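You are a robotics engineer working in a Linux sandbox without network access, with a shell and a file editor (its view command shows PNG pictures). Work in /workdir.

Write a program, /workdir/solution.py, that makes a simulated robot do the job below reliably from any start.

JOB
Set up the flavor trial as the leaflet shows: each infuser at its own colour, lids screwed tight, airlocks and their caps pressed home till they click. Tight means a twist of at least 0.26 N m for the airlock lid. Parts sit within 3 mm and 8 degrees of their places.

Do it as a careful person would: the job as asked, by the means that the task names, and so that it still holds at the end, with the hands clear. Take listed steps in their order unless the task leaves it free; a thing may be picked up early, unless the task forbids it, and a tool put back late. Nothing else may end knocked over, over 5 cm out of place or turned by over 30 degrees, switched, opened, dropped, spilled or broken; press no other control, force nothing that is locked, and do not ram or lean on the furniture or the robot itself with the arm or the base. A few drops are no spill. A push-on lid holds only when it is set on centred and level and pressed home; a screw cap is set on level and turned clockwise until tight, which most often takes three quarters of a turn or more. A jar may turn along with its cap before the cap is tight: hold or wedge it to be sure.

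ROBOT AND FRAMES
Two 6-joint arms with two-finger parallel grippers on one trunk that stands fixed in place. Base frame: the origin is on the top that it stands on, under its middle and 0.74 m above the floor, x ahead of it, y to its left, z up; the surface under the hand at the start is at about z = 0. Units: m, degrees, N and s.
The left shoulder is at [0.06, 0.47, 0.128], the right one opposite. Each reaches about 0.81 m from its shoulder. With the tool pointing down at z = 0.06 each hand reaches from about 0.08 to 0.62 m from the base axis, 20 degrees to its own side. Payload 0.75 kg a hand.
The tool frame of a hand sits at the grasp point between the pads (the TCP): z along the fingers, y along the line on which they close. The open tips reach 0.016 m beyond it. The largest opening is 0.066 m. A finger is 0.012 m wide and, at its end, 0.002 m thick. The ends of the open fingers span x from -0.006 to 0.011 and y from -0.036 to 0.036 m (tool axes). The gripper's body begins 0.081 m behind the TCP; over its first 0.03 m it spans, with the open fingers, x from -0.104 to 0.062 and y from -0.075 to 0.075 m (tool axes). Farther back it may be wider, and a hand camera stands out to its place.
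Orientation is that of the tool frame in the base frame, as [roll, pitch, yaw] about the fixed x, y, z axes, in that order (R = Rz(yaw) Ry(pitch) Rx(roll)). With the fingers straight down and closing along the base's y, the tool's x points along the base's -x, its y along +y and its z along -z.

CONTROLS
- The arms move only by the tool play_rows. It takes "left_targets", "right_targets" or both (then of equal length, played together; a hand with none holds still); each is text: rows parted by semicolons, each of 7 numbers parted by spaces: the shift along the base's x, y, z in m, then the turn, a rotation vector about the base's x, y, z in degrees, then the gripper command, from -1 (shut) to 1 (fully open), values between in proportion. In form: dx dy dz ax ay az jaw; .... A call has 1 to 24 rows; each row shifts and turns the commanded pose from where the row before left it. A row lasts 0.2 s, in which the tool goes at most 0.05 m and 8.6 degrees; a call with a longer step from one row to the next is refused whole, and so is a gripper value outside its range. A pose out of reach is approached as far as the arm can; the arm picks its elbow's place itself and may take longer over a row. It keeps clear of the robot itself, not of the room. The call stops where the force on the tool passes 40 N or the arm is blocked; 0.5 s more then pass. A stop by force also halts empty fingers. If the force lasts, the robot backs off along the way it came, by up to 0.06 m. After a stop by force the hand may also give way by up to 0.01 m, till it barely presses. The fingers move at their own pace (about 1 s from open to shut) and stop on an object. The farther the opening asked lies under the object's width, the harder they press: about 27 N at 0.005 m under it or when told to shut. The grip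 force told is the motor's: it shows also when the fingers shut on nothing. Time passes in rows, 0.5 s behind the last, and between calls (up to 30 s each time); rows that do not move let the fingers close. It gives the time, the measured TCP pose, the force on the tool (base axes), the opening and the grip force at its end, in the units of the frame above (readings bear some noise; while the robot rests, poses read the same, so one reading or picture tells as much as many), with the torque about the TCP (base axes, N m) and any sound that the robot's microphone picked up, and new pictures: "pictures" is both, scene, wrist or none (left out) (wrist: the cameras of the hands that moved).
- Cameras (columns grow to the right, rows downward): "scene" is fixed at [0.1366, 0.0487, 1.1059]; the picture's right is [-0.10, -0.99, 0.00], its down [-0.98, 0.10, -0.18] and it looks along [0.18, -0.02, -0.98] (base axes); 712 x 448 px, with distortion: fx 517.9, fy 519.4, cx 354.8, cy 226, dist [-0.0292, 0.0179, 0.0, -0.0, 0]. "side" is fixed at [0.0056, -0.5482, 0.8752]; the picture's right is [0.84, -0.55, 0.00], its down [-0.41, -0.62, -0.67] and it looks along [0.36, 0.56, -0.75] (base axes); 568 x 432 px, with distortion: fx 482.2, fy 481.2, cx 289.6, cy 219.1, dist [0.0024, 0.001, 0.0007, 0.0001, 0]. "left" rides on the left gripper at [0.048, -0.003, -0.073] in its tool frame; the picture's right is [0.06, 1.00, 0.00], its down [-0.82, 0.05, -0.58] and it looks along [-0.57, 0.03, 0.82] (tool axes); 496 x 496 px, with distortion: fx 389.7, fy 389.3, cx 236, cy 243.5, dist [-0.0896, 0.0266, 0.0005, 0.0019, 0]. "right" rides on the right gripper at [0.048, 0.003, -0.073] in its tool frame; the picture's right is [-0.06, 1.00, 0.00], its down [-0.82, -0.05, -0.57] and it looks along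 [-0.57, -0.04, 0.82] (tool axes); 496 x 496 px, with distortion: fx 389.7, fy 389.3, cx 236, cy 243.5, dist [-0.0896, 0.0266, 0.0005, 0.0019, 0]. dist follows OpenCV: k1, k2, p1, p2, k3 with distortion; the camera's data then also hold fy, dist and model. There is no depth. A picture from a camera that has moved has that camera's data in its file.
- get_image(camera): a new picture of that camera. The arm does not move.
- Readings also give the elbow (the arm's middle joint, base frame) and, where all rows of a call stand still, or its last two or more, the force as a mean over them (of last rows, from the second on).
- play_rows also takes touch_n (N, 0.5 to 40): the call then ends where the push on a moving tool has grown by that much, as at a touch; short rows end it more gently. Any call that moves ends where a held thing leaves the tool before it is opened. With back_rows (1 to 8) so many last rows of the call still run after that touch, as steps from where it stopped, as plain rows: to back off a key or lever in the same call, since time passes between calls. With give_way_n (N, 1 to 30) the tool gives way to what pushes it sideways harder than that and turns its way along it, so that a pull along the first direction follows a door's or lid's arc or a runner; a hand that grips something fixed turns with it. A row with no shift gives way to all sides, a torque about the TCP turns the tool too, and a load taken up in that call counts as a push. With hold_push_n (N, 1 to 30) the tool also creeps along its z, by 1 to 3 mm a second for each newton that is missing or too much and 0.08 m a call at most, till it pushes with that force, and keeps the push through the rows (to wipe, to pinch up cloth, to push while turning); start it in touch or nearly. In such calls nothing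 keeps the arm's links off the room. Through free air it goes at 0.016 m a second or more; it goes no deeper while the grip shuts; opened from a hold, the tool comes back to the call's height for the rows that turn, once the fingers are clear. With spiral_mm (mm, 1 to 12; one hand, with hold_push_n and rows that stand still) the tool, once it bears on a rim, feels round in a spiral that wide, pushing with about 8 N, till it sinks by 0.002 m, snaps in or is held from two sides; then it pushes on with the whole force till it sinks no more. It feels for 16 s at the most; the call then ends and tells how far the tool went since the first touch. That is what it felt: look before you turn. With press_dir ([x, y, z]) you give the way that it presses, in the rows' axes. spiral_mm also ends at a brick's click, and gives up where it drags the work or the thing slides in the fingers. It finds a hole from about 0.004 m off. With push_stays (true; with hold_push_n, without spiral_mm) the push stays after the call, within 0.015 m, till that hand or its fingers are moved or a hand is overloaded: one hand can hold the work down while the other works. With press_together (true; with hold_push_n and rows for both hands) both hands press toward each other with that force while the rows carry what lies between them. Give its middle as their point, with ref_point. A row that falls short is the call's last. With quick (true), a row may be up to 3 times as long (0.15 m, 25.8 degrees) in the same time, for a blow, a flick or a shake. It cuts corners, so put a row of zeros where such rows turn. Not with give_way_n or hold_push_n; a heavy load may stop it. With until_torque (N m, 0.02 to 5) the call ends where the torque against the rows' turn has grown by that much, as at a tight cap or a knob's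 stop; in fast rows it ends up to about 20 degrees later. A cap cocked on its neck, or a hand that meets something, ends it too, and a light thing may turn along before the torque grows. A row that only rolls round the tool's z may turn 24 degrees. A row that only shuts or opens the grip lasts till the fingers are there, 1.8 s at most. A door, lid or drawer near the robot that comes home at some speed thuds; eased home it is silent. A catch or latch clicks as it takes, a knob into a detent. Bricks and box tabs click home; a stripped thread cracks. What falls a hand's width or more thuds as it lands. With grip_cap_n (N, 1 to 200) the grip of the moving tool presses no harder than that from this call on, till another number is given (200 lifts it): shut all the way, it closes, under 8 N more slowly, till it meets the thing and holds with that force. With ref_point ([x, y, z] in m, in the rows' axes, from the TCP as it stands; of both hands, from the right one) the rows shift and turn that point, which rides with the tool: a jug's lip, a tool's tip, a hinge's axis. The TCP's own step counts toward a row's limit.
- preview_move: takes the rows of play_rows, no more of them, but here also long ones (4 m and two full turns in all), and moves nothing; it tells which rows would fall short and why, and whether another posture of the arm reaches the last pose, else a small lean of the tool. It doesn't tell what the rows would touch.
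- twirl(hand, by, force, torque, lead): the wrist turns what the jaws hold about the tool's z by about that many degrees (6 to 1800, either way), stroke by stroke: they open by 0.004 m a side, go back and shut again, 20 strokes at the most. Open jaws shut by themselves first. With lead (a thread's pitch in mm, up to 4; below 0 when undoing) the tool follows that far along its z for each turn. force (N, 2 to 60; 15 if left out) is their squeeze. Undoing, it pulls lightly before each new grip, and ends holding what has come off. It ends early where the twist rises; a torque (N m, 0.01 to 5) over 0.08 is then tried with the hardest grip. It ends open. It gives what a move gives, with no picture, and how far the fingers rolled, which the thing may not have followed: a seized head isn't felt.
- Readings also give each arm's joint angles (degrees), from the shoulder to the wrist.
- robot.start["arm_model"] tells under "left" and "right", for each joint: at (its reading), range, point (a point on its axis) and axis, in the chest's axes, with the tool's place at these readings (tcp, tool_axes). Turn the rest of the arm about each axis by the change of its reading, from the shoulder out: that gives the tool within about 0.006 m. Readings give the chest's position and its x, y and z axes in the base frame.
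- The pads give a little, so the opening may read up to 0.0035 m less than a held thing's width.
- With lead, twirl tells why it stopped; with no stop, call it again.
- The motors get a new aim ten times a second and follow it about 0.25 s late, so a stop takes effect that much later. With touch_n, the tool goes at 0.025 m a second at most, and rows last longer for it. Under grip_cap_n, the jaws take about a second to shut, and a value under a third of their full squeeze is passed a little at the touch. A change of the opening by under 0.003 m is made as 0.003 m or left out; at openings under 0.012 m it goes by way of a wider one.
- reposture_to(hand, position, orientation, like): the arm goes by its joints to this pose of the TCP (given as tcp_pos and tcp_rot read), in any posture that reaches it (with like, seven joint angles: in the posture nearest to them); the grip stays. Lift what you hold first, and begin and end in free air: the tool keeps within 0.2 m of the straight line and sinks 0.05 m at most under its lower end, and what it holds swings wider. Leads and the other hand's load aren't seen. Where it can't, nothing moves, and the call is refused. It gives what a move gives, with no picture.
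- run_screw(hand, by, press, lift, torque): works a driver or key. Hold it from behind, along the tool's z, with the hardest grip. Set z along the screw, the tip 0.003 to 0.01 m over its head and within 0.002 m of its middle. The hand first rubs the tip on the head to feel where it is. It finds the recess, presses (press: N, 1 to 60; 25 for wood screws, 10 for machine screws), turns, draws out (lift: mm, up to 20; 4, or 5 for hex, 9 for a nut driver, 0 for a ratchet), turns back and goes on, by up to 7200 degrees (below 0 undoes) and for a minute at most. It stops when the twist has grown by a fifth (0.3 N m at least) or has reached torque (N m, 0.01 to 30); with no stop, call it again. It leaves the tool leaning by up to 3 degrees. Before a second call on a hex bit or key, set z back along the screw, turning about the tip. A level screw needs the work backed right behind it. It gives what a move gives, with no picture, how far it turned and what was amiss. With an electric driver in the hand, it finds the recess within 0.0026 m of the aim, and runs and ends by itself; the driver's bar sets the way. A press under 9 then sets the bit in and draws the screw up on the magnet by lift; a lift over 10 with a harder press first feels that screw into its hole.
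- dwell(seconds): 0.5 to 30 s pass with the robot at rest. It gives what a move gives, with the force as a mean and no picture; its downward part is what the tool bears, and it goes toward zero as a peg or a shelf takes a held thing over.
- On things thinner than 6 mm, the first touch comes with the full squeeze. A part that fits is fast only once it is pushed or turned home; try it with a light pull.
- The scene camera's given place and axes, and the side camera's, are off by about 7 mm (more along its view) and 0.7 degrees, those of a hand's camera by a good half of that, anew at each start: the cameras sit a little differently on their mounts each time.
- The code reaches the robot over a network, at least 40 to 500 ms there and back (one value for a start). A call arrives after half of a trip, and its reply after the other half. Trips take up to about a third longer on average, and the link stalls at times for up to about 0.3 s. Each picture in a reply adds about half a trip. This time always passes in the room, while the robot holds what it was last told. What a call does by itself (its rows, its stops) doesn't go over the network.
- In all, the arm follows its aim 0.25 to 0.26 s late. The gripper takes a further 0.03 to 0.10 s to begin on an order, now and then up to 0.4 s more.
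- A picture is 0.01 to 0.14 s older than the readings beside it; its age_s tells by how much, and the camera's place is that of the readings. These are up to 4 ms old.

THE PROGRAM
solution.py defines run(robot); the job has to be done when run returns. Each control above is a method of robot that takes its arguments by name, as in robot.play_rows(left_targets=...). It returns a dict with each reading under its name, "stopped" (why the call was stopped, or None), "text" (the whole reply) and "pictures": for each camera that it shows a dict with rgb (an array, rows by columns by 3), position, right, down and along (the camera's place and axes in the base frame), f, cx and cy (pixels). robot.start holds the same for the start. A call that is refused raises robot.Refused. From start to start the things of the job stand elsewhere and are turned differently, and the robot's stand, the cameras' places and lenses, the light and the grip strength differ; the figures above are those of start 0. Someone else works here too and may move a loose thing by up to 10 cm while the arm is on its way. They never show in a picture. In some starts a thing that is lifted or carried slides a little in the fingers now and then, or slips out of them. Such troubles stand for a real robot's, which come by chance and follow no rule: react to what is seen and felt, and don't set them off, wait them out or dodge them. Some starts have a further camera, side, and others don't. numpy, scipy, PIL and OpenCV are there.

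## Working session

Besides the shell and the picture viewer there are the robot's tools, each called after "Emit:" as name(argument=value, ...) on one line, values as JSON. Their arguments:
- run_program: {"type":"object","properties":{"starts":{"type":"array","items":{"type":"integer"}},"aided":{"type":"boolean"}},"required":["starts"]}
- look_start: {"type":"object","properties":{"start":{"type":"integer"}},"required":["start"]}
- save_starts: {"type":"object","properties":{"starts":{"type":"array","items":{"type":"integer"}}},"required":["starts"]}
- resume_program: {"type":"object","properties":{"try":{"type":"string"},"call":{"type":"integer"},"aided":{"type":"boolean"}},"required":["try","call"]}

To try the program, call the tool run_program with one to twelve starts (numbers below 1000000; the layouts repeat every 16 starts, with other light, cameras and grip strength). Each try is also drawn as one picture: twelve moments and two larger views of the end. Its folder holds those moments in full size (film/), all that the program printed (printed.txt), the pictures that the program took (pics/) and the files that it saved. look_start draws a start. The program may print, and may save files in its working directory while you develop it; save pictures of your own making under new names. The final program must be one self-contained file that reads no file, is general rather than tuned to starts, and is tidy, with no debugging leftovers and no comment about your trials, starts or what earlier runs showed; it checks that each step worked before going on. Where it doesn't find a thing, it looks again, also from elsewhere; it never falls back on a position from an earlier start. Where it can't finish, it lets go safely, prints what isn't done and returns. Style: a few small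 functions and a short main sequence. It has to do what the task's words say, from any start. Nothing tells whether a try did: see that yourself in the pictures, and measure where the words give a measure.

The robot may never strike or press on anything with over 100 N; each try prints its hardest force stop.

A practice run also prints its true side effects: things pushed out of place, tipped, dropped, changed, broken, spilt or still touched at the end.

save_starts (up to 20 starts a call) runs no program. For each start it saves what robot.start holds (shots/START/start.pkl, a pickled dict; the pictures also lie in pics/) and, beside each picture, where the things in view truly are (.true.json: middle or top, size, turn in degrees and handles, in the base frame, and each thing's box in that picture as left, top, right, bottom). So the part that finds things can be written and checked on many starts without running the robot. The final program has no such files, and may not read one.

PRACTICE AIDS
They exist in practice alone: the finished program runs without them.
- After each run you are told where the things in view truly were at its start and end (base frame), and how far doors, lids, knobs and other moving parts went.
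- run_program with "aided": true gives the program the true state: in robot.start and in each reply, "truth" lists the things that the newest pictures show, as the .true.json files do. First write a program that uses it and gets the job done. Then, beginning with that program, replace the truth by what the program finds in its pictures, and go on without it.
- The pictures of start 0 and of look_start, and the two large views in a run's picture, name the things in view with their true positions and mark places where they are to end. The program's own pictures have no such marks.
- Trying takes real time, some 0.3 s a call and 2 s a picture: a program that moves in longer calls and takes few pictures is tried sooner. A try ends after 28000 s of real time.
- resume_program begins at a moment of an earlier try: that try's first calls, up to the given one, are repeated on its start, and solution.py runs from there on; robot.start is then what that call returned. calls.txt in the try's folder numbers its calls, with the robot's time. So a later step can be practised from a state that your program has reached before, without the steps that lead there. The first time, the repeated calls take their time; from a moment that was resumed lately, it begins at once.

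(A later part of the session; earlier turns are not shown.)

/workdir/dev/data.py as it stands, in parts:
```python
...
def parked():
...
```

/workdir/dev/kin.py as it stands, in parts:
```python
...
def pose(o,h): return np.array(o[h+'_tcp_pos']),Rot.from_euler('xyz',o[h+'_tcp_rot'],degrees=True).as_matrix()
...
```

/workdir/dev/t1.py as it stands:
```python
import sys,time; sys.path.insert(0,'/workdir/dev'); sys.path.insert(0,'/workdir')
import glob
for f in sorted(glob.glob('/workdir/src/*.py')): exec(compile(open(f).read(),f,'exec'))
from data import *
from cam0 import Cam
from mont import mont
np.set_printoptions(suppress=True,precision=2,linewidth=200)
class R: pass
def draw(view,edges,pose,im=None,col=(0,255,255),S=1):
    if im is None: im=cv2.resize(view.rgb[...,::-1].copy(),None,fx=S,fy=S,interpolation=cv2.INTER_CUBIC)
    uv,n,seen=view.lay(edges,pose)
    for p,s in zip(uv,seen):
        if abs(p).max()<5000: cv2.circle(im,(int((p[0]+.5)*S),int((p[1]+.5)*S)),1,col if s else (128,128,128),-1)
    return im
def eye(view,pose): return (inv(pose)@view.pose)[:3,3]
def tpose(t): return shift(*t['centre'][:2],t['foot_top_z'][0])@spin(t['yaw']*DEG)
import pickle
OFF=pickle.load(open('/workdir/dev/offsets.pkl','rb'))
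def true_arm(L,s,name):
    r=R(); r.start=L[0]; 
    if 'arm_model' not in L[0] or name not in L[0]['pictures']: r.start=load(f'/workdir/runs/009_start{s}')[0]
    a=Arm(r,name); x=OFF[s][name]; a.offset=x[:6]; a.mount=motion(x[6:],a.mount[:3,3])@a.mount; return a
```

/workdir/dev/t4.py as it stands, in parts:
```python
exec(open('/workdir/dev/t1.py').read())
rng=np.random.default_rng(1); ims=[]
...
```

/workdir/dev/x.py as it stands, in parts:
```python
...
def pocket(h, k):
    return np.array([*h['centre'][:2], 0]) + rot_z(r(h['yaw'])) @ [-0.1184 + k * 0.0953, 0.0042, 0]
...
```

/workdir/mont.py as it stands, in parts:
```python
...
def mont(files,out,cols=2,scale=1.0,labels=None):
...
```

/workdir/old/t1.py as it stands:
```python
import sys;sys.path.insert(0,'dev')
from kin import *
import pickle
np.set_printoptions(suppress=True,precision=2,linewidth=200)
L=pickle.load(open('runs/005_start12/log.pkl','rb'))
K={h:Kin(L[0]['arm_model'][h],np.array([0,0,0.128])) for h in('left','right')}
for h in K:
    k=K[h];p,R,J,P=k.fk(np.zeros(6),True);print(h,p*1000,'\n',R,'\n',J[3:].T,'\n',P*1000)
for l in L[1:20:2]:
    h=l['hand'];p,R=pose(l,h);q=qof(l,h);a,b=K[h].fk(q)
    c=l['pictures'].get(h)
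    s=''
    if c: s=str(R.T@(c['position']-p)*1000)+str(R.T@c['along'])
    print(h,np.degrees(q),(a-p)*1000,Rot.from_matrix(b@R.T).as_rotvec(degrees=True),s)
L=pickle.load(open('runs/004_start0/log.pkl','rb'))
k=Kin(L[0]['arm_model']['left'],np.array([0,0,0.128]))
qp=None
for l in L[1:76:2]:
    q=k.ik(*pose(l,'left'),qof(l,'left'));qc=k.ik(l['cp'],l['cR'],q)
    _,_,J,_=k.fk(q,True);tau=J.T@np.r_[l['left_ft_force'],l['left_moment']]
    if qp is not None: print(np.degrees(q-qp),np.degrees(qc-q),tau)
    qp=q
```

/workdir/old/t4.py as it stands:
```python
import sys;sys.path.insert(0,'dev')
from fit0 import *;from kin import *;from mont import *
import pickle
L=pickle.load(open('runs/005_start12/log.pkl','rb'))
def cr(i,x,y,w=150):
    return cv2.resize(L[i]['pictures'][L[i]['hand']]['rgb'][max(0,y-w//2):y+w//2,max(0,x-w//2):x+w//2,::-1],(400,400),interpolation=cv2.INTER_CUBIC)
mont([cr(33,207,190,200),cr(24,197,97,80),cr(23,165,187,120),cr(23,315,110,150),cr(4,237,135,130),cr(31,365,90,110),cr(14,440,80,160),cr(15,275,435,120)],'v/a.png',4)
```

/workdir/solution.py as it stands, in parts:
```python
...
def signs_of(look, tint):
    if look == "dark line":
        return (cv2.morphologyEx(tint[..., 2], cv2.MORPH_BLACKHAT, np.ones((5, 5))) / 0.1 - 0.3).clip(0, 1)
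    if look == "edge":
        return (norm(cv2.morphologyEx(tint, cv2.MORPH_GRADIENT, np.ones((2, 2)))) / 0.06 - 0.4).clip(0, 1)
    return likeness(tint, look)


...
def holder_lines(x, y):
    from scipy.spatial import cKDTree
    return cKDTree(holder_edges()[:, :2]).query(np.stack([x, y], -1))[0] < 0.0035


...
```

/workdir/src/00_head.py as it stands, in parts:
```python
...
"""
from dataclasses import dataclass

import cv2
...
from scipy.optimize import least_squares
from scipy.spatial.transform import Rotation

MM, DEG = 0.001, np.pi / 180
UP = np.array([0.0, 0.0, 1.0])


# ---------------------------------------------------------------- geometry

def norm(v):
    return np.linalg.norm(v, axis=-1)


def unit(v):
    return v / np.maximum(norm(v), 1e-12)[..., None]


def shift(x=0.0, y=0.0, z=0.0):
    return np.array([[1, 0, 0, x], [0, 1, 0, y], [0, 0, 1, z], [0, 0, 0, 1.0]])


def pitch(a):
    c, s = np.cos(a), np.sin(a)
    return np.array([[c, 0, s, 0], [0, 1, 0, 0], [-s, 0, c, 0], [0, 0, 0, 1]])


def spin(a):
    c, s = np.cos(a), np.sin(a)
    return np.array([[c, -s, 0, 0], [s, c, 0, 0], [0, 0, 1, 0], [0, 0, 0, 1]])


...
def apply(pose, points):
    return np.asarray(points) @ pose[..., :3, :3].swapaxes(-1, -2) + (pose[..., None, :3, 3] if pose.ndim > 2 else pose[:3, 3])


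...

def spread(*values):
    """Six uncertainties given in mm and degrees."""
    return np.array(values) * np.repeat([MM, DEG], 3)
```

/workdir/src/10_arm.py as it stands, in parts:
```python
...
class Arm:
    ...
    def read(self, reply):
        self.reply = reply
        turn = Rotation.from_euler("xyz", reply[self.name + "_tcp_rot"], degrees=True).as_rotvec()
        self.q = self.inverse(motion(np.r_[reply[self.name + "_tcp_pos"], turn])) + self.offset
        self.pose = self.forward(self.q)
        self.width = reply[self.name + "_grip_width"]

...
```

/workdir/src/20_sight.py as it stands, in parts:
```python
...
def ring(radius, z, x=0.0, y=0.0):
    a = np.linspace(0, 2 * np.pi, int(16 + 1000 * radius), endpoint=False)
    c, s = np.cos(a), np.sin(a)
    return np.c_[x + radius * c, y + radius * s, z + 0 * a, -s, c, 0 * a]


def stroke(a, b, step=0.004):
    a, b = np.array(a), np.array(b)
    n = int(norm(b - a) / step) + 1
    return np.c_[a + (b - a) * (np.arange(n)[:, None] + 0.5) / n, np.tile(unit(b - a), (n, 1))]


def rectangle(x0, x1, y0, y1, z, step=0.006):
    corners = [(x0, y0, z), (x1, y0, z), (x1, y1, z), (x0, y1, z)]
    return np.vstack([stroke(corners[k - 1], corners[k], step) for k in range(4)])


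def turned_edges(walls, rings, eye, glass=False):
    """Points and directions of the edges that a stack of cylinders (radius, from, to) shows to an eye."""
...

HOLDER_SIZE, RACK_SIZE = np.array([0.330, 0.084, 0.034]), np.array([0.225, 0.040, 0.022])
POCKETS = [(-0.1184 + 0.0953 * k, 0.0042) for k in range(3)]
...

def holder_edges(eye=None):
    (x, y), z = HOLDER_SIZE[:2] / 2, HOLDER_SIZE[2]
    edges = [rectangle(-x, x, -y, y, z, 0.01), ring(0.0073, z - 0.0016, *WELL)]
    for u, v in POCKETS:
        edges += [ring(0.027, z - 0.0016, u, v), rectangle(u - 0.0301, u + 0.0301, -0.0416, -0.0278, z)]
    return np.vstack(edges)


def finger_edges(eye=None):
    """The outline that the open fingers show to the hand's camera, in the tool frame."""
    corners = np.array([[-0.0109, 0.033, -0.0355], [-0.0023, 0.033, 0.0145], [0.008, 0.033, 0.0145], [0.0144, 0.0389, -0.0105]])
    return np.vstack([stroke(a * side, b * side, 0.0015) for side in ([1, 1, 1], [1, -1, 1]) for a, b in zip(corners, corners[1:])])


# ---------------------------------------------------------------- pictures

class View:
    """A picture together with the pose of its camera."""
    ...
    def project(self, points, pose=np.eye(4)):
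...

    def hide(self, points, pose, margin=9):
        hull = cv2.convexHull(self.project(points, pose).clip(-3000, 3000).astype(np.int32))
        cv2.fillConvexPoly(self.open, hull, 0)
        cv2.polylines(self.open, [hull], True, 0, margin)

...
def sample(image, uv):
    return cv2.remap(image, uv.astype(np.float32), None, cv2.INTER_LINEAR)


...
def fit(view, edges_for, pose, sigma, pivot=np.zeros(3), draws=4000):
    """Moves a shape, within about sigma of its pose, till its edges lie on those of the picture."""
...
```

```bash
cd /workdir
python3 - <<'E'
import re
s=open('src/00_head.py').read()
s=s.replace("from dataclasses import dataclass\n","from copy import copy\nfrom dataclasses import dataclass\nfrom itertools import permutations, product\n")
s=s.replace("from scipy.spatial.transform","from scipy.spatial import cKDTree\nfrom scipy.spatial.transform")
s=s.replace('''UP = np.array([0.0, 0.0, 1.0])
''','''UP = np.array([0.0, 0.0, 1.0])


class Mishap(Exception):
    """A step did not work out."""
''')
s=s.replace('''def spread(*values):''','''def apart(a, b):
    """The level distance between two poses."""
    return norm(a[:2, 3] - b[:2, 3])


def angle_between(a, b):
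    return np.arccos(np.clip((np.sum(a[:3, :3] * b[:3, :3]) - 1) / 2, -1, 1))


def spread(*values):''')
open('src/00_head.py','w').write(s)

s=open('src/20_sight.py').read()
a=s.index("# ---------------------------------------------------------------- pictures")
shapes,pics=s[:a],s[a:]
h=shapes.index("HOLDER_SIZE, RACK_SIZE"); f=shapes.index("def finger_edges")
shapes=shapes[:h]+shapes[f:]
open('src/15_shapes.py','w').write(shapes)
pics=pics.replace('''    def hide(self, points, pose, margin=9):
        hull = cv2.convexHull(self.project(points, pose).clip(-3000, 3000).astype(np.int32))
''','''    def without(self, things, margin=9):
        """The same picture, with these things marked as hiding what lies behind them."""
        view = copy(self)
        view.open = self.open.copy()
        for thing in things:
            view.hide(thing.kind.outline(), thing.pose, margin)
        return view

    def hide(self, points, pose, margin=9):
        if apply(inv(self.pose) @ pose, points)[:, 2].min() < 0.01:
            return
        hull = cv2.convexHull(self.project(points, pose).clip(-3000, 3000).astype(np.int32))
''')
open('src/20_sight.py','w').write(pics)
E
cat > src/17_parts.py <<'E'
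# ---------------------------------------------------------------- the things of the job

@dataclass(frozen=True)
class Block:
    """The holder or the rack."""
    name: str
    half: tuple
    height: float
    holes: tuple           # radius, height, x, y
    tags: tuple = ()       # x from, x to, y from, y to
    radius: float = 0.0
    least: float = 0.3

    def edges(self, eye=None):
        x, y = self.half
        return np.vstack([rectangle(-x, x, -y, y, self.height, 0.01), *(ring(*hole) for hole in self.holes),
                          *(rectangle(*tag, self.height) for tag in self.tags)])

    def outline(self):
        x, y = self.half
        return np.array(list(product((-x, x), (-y, y), (0, self.height))))


@dataclass(frozen=True)
class Kind:
    """A kind of round part."""
    name: str
    walls: tuple           # cylinders: radius, from, to
    rings: tuple           # round edges: radius, height
    hold: float            # the height at which the pads take it,
    depth: float           # and how far beyond the TCP that lies
    entry: float           # the height of its foot over the table when it meets its place,
    release: float         # when it is let go,
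    seat: float            # and when it is home
    least: float = 0.4     # the poorest match of edges that counts as seeing it
    glass: bool = False
    half: tuple = (0.0, 0.0)

    @property
    def radius(self):
        return max(wall[0] for wall in self.walls)

    @property
    def height(self):
        return max(edge[1] for edge in self.rings)

    def edges(self, eye):
        return turned_edges(self.walls, self.rings, eye, self.glass)

    def outline(self):
        rings = [*self.rings, *((r, z) for r, *ends in self.walls for z in ends)]
        return np.vstack([ring(*r)[::3, :3] for r in rings])


SLOTS = [(-0.1184, 0.0042), (-0.0231, 0.0042), (0.0722, 0.0042), (0.1393, 0.0042)]
WELL = 3
HOLDER = Block("holder", (0.165, 0.042), 0.034, tuple((0.027 if k < WELL else 0.0073, 0.0324, *xy) for k, xy in enumerate(SLOTS)),
               tuple((x - 0.0301, x + 0.0301, -0.0416, -0.0278) for x, _ in SLOTS[:WELL]))
RACK = Block("rack", (0.1145, 0.0185), 0.022, ())

JAR = Kind("jar", ((0.0263, 0.008, 0.075),), ((0.0212, 0.0955), (0.0241, 0.0955)),
           hold=0.076, depth=0.004, entry=0.034, release=0.008, seat=0.008, least=0.3, glass=True)
INFUSER = Kind("infuser", ((0.0195, 0, 0.044), (0.0239, 0.044, 0.047)), ((0.0195, 0), (0.0239, 0.044), (0.0239, 0.047), (0.0172, 0.047)),
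               hold=0.0455, depth=0.009, entry=0.1035, release=0.070, seat=0.0595)
LID = Kind("lid", ((0.0282, 0, 0.0187), (0.01, 0.0187, 0.022)), ((0.0282, 0), (0.0282, 0.0187), (0.01, 0.0187), (0.01, 0.022)),
           hold=0.0115, depth=0.009, entry=0.1065, release=0.098, seat=0.092)
BODY = Kind("airlock body", ((0.0172, 0.026, 0.078), (0.0035, 0.001, 0.013)), ((0.0172, 0.026), (0.0172, 0.078)),
            hold=0.056, depth=0.003, entry=0.114, release=0.1, seat=0.097, least=0.2, glass=True)
BELL = Kind("airlock bell", ((0.0103, 0, 0.0375),), ((0.0103, 0), (0.0103, 0.0375)),
            hold=0.033, depth=0.012, entry=0.175, release=0.15, seat=0.135)
CAP = Kind("airlock cap", ((0.021, 0, 0.0113),), ((0.0213, 0), (0.0207, 0.0113)),
           hold=0.009, depth=0.01, entry=0.175, release=0.168, seat=0.167)
THERMOMETER = Kind("thermometer", ((0.007, 0.02, 0.118), (0.0065, 0.118, 0.126)), ((0.0065, 0.118), (0.0065, 0.126)),
                   hold=0.105, depth=0.003, entry=0.034, release=0.008, seat=0.008, least=0.25)
ORDER = (JAR, INFUSER, LID, BODY, BELL, CAP, THERMOMETER)
GOES_ON = {INFUSER: JAR, LID: INFUSER, BODY: LID, BELL: BODY, CAP: BODY}
FLAVOURS = ("yellow", "purple", "green")


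@dataclass(eq=False)
class Thing:
    kind: Kind
    look: str
    pose: np.ndarray = None
    slot: int = None
    done: bool = False

    def middle(self):
        return self.pose @ shift(z=self.kind.height / 2)


def lying(kind, pose, lean=0.0):
    """A part on its side with its middle over a pose on the table, its top toward x and raised by lean."""
    rise = max(kind.radius, kind.height / 2 * np.sin(lean) + 0.003)
    return pose @ shift(z=rise) @ pitch(np.pi / 2 - lean) @ shift(z=-kind.height / 2)


E
cat > src/30_survey.py <<'E'
# ---------------------------------------------------------------- finding things on the table

CELL = 0.002
TABLE = np.stack(np.meshgrid(np.arange(-0.04, 0.72, CELL), np.arange(-0.56, 0.56, CELL), [0.0], indexing="ij"), -1)[:, :, 0]
HUES = {"red": (0.24, -0.19, -0.02), "purple": (0.05, -0.6, -0.2), "yellow": (0, 0.35, -0.04), "green": (-0.5, 0.12, -0.15),
        "blue": (-0.35, -0.35, 0), "white": (-0.17, -0.24, 0.05), "brown": (0, -0.1, -0.1)}


def colour_of(rgb):
    """Red over green, green over blue and brightness, as logarithms: differences of these ignore exposure and cast."""
    r, g, b = np.moveaxis(np.log(np.float32(rgb) + 8), -1, 0)
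    return np.stack([r - g, g - b, 0.35 * (r + g + b) / 3], -1)


def from_above(view, z):
    """The picture laid flat on the level z: its difference from the bare table, and where it shows that level."""
    uv = view.project(TABLE, shift(z=z))
    colour, seen = colour_of(sample(view.rgb, uv)), sample(view.open, uv) > 0
    middle = seen & (norm(TABLE - [0.3, 0, 0]) < 0.4)
    wood = np.median(colour[middle], 0) if middle.any() else 0
    for tolerance in (0.14, 0.07, 0.05):
        bare = np.float32(seen & (norm((colour - wood) * [1, 1, 0.6]) < tolerance))[..., None] + np.full(3, 1e-4, np.float32)
        wood = cv2.blur(bare * np.where(bare > 0.5, colour, wood), (61, 61)) / cv2.blur(bare, (61, 61))
    return (colour - wood) * seen[..., None], seen


def clutter_in(tint):
    """Where things larger than any part stand: the leaflet, the robot's own feet, other people's gear."""
    foreign = cv2.morphologyEx(np.uint8(norm(tint) > 0.14), cv2.MORPH_CLOSE, np.ones((3, 3)))
    cv2.drawContours(foreign, cv2.findContours(foreign, cv2.RETR_EXTERNAL, cv2.CHAIN_APPROX_SIMPLE)[0], -1, 1, -1)
    return cv2.morphologyEx(foreign, cv2.MORPH_OPEN, np.ones((33, 33)))


def signs_of(look, tint):
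    """How much (0 to 1) each spot has the named look."""
    if look == "dark line":
        return (cv2.morphologyEx(tint[..., 2], cv2.MORPH_BLACKHAT, np.ones((5, 5))) / 0.1 - 0.3).clip(0, 1)
    if look == "edges":
        return (norm(cv2.morphologyEx(tint, cv2.MORPH_GRADIENT, np.ones((2, 2)))) / 0.06 - 0.4).clip(0, 1)
    hue = np.array(HUES[look])
    return ((unit(tint) @ unit(hue) - 0.75) / 0.15).clip(0, 1) * ((norm(tint) / norm(hue) - 0.3) / 0.25).clip(0, 1)


def band(inner, outer):
    return lambda x, y: (np.hypot(x, y) >= inner) & (np.hypot(x, y) < outer)


# For each kind: the level at which it shows best, its shape there, and the turns in degrees that it may have.
FOOTPRINTS = {
    HOLDER: (0.034, lambda x, y: cKDTree(HOLDER.edges()[:, :2]).query(np.stack([x, y], -1))[0] < 0.0035, range(0, 360, 4)),
    RACK: (0.02, lambda x, y: (abs(x) < RACK.half[0]) & (abs(y) < RACK.half[1]), range(0, 180, 3)),
    LID: (0.015, band(0.011, 0.028), [0]),
    CAP: (0.009, band(0, 0.021), [0]),
    INFUSER: (0.04, band(0.012, 0.024), [0]),
    BODY: (0.018, lambda x, y: (abs(x) < 0.039) & (abs(y) < np.where(x > -0.016, 0.018, 0.005)), range(0, 360, 10)),
    BELL: (0.022, band(0, 0.0115), [0]),
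    JAR: (0.095, band(0.021, 0.0255), [0])}


def spot(view, thing, misses=()):
    """Where on the table a picture looks most like the thing, and how much. Places that were searched in vain count less."""
    level, inside, turns = FOOTPRINTS[thing.kind]
    tint, seen = from_above(view, level)
    blind = cv2.dilate(clutter_in(tint), np.ones((5, 5))) | ~seen
    signs = np.float32(signs_of(thing.look, tint) * (1 - blind))
    n = int(np.hypot(thing.kind.half[0], 0.04) / CELL) + 6
    grid = CELL * np.stack(np.meshgrid(np.arange(-n, n + 1), np.arange(-n, n + 1), [0], indexing="ij"), -1)[:, :, 0]
    doubt, best = sum(0.2 * (norm(TABLE[..., :2] - miss[:2, 3]) < 0.025) for miss in misses), (-np.inf, None)
    for turn in DEG * np.array(turns):
        shape = inside(*np.moveaxis(apply(spin(-turn), grid), -1, 0)[:2]).astype(np.float32)
        rim = cv2.dilate(shape, np.ones((9, 9))) - cv2.dilate(shape, np.ones((3, 3)))
        score = (cv2.filter2D(signs, -1, shape / shape.sum(), borderType=cv2.BORDER_CONSTANT)
                 - cv2.filter2D(np.maximum(signs, blind / np.float32(2)), -1, rim / rim.sum()) - doubt)
        if score.max() > best[0]:
            best = score.max(), shift(*TABLE.reshape(-1, 3)[score.argmax()]) @ spin(turn)
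    return best[0], lying(BODY, best[1]) if thing.kind is BODY else best[1]


def read_tags(view, holder):
    """The colours of the tags, pocket by pocket."""
    def colour(x, y):
        line = stroke((x - 0.02, y, HOLDER.height), (x + 0.02, y, HOLDER.height))[:, :3]
        return np.median(colour_of(sample(view.rgb, view.project(line, holder)[None])[0]), 0)[:2]

    wood = np.median([colour(x, 0.0365) for x, _ in SLOTS[:WELL]], 0)
    tints = [unit(colour(x, -0.0347) - wood) for x, _ in SLOTS[:WELL]]
    return max(permutations(FLAVOURS), key=lambda hues: sum(t @ unit(np.array(HUES[h][:2])) for t, h in zip(tints, hues)))


E
cat > dev/t5.py <<'E'
exec(open('/workdir/dev/t1.py').read())
D=parked(); ims=[]
for s in sorted(D):
    v0=v=View(D[s]['pics']['scene']); t0=time.time(); im=np.ascontiguousarray(sample(v.rgb,v.project(TABLE,shift(z=.02)))[::-1,::-1,::-1]); line=[]
    things=[Thing(HOLDER,'edges'),Thing(RACK,'brown')]+[Thing(k,l) for k,l in [(LID,'white')]*3+[(CAP,'red')]*3+[(INFUSER,h) for h in FLAVOURS]+[(BODY,'white')]*3+[(BELL,'blue')]*3+[(JAR,'dark line')]*3]
    sc={}
    for t in things:
        score,t.pose=spot(v,t); sc.setdefault(t.kind.name,[]).append(score)
        if t.kind is HOLDER:
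            f=fit(v,HOLDER.edges,t.pose,spread(4,4,.1,.01,.01,2)); t.pose=f.pose; line+=['%.2f'%f.match,''.join(h[0] for h in read_tags(v,t.pose))]
        if t.kind is RACK:
            f=fit(v,RACK.edges,t.pose,spread(3,2,.1,.01,.01,2)); t.pose=f.pose; line+=['R%.2f'%f.match]
            F=[fit(v0,THERMOMETER.edges,t.pose@shift(u,0,.003),spread(2,2,.5,1,1,.1),draws=500) for u in(-.0895,.0895)]; F.sort(key=lambda f:f.pose[1,3]); line+=['T%.2f/%.2f'%(F[0].match,F[1].match)]
        v=v.without([t],2)
    for k,x in sc.items():
        T=[t for t in D[s]['truth'] if k in t['name'] and (k=='holder')==('holder' in t['name'])]
        err=[min(norm(p.middle()[:2,3]-t['centre'][:2]) for p in things if p.kind.name==k) for t in T]
        line.append('%s %.2f%s'%(k.split()[-1][:3],min(x),' e%.0f'%(max(err)*1000) if err else ''))
    for t in things:
        j=lambda q:(int((TABLE[-1,-1,1]-q[1])/CELL),int((TABLE[-1,-1,0]-q[0])/CELL))
        cv2.putText(im,t.kind.name.split()[-1][:3],j(t.middle()[:3,3]),0,.4,(255,0,0),1)
        if t.kind is BODY: cv2.line(im,j(t.pose[:3,3]),j(t.middle()[:3,3]),(0,0,255))
    print(s,'  '.join(line),'t%.1f'%(time.time()-t0)); ims.append(im[20:,:])
mont([ims[k] for k in (3,7,8,12)],'v/a.png',cols=2,scale=1)
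E
sed -i 's/holder_edges/HOLDER.edges/g' dev/t4.py; python3 dev/t5.py
```

```text
16 0.62  ypg  R0.60  T0.39/-0.02  hol 0.52 e4  rac 0.62  lid 0.94 e4  cap 0.96 e5  inf 0.52 e8  bod 0.81 e6  bel 0.78 e5  jar 0.75 e4 t7.2
17 0.59  ypg  R0.53  T0.25/0.48  hol 0.63 e8  rac 0.55  lid 0.98 e11  cap 0.89 e9  inf 0.77 e9  bod 0.83 e9  bel 0.91 e11  jar 0.69 e10 t7.5
18 0.64  ypg  R0.64  T0.39/-0.04  hol 0.53 e5  rac 0.73  lid 0.95 e5  cap 0.97 e5  inf 0.58 e4  bod 0.84 e2  bel 0.80 e4  jar 0.59 e4 t7.1
19 0.59  ypg  R0.61  T0.34/-0.04  hol 0.67 e14  rac 0.75  lid 0.96 e15  cap 0.97 e14  inf 0.62 e14  bod 0.82 e14  bel 0.78 e15  jar 0.71 e16 t7.1
20 0.61  ypg  R0.55  T0.39/0.04  hol 0.62 e11  rac 0.59  lid 0.97 e13  cap 0.97 e7  inf 0.58 e6  bod 0.89 e8  bel 0.89 e14  jar 0.74 e11 t6.6
21 0.58  ypg  R0.58  T0.25/-0.07  hol 0.49 e4  rac 0.62  lid 0.92 e2  cap 0.95 e1  inf 0.51 e5  bod 0.78 e5  bel 0.69 e16  jar 0.75 e5 t6.2
22 0.60  ypg  R0.59  T0.36/-0.08  hol 0.58 e12  rac 0.70  lid 0.91 e17  cap 0.77 e9  inf 0.61 e10  bod 0.79 e16  bel 0.80 e23  jar 0.70 e10 t6.3
23 0.58  ypg  R0.58  T0.43/-0.03  hol 0.56 e11  rac 0.69  lid 0.97 e14  cap 0.94 e11  inf 0.58 e11  bod 0.55 e14  bel 0.94 e15  jar 0.69 e12 t7.0
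24 0.59  ypg  R0.59  T0.46/-0.04  hol 0.61 e5  rac 0.69  lid 0.97 e6  cap 0.97 e6  inf 0.58 e9  bod 0.73 e5  bel 0.69 e6  jar 0.71 e6 t7.7
25 0.66  ypg  R0.60  T0.46/-0.00  hol 0.53 e9  rac 0.68  lid 0.85 e8  cap 0.97 e14  inf 0.57 e21  bod 0.86 e17  bel 0.81 e10  jar 0.62 e13 t7.7
26 0.61  ypg  R0.59  T0.42/-0.04  hol 0.59 e14  rac 0.67  lid 0.95 e13  cap 0.95 e17  inf 0.55 e23  bod 0.78 e16  bel 0.87 e14  jar 0.75 e17 t7.0
27 0.59  ypg  R0.62  T0.35/-0.05  hol 0.52 e9  rac 0.77  lid 0.97 e9  cap 0.78 e6  inf 0.65 e11  bod 0.67 e12  bel 0.85 e7  jar 0.63 e11 t6.7
28 0.62  ypg  R0.56  T0.38/-0.02  hol 0.53 e8  rac 0.67  lid 0.85 e9  cap 0.98 e7  inf 0.64 e12  bod 0.89 e11  bel 0.96 e11  jar 0.20 e7 t7.3
29 0.57  ypg  R0.46  T0.21/0.14  hol 0.52 e5  rac 0.62  lid 0.94 e6  cap 0.95 e4  inf 0.76 e9  bod 0.77 e7  bel 0.86 e10  jar 0.55 e9 t7.4
30 0.64  ypg  R0.60  T0.40/-0.02  hol 0.61 e17  rac 0.70  lid 0.94 e15  cap 0.94 e18  inf 0.56 e22  bod 0.80 e17  bel 0.88 e14  jar 0.39 e20 t7.7
31 0.55  ypg  R0.60  T0.35/-0.08  hol 0.65 e13  rac 0.79  lid 0.97 e12  cap 0.97 e11  inf 0.68 e16  bod 0.82 e15  bel 0.98 e12  jar 0.64 e22 t7.7
```

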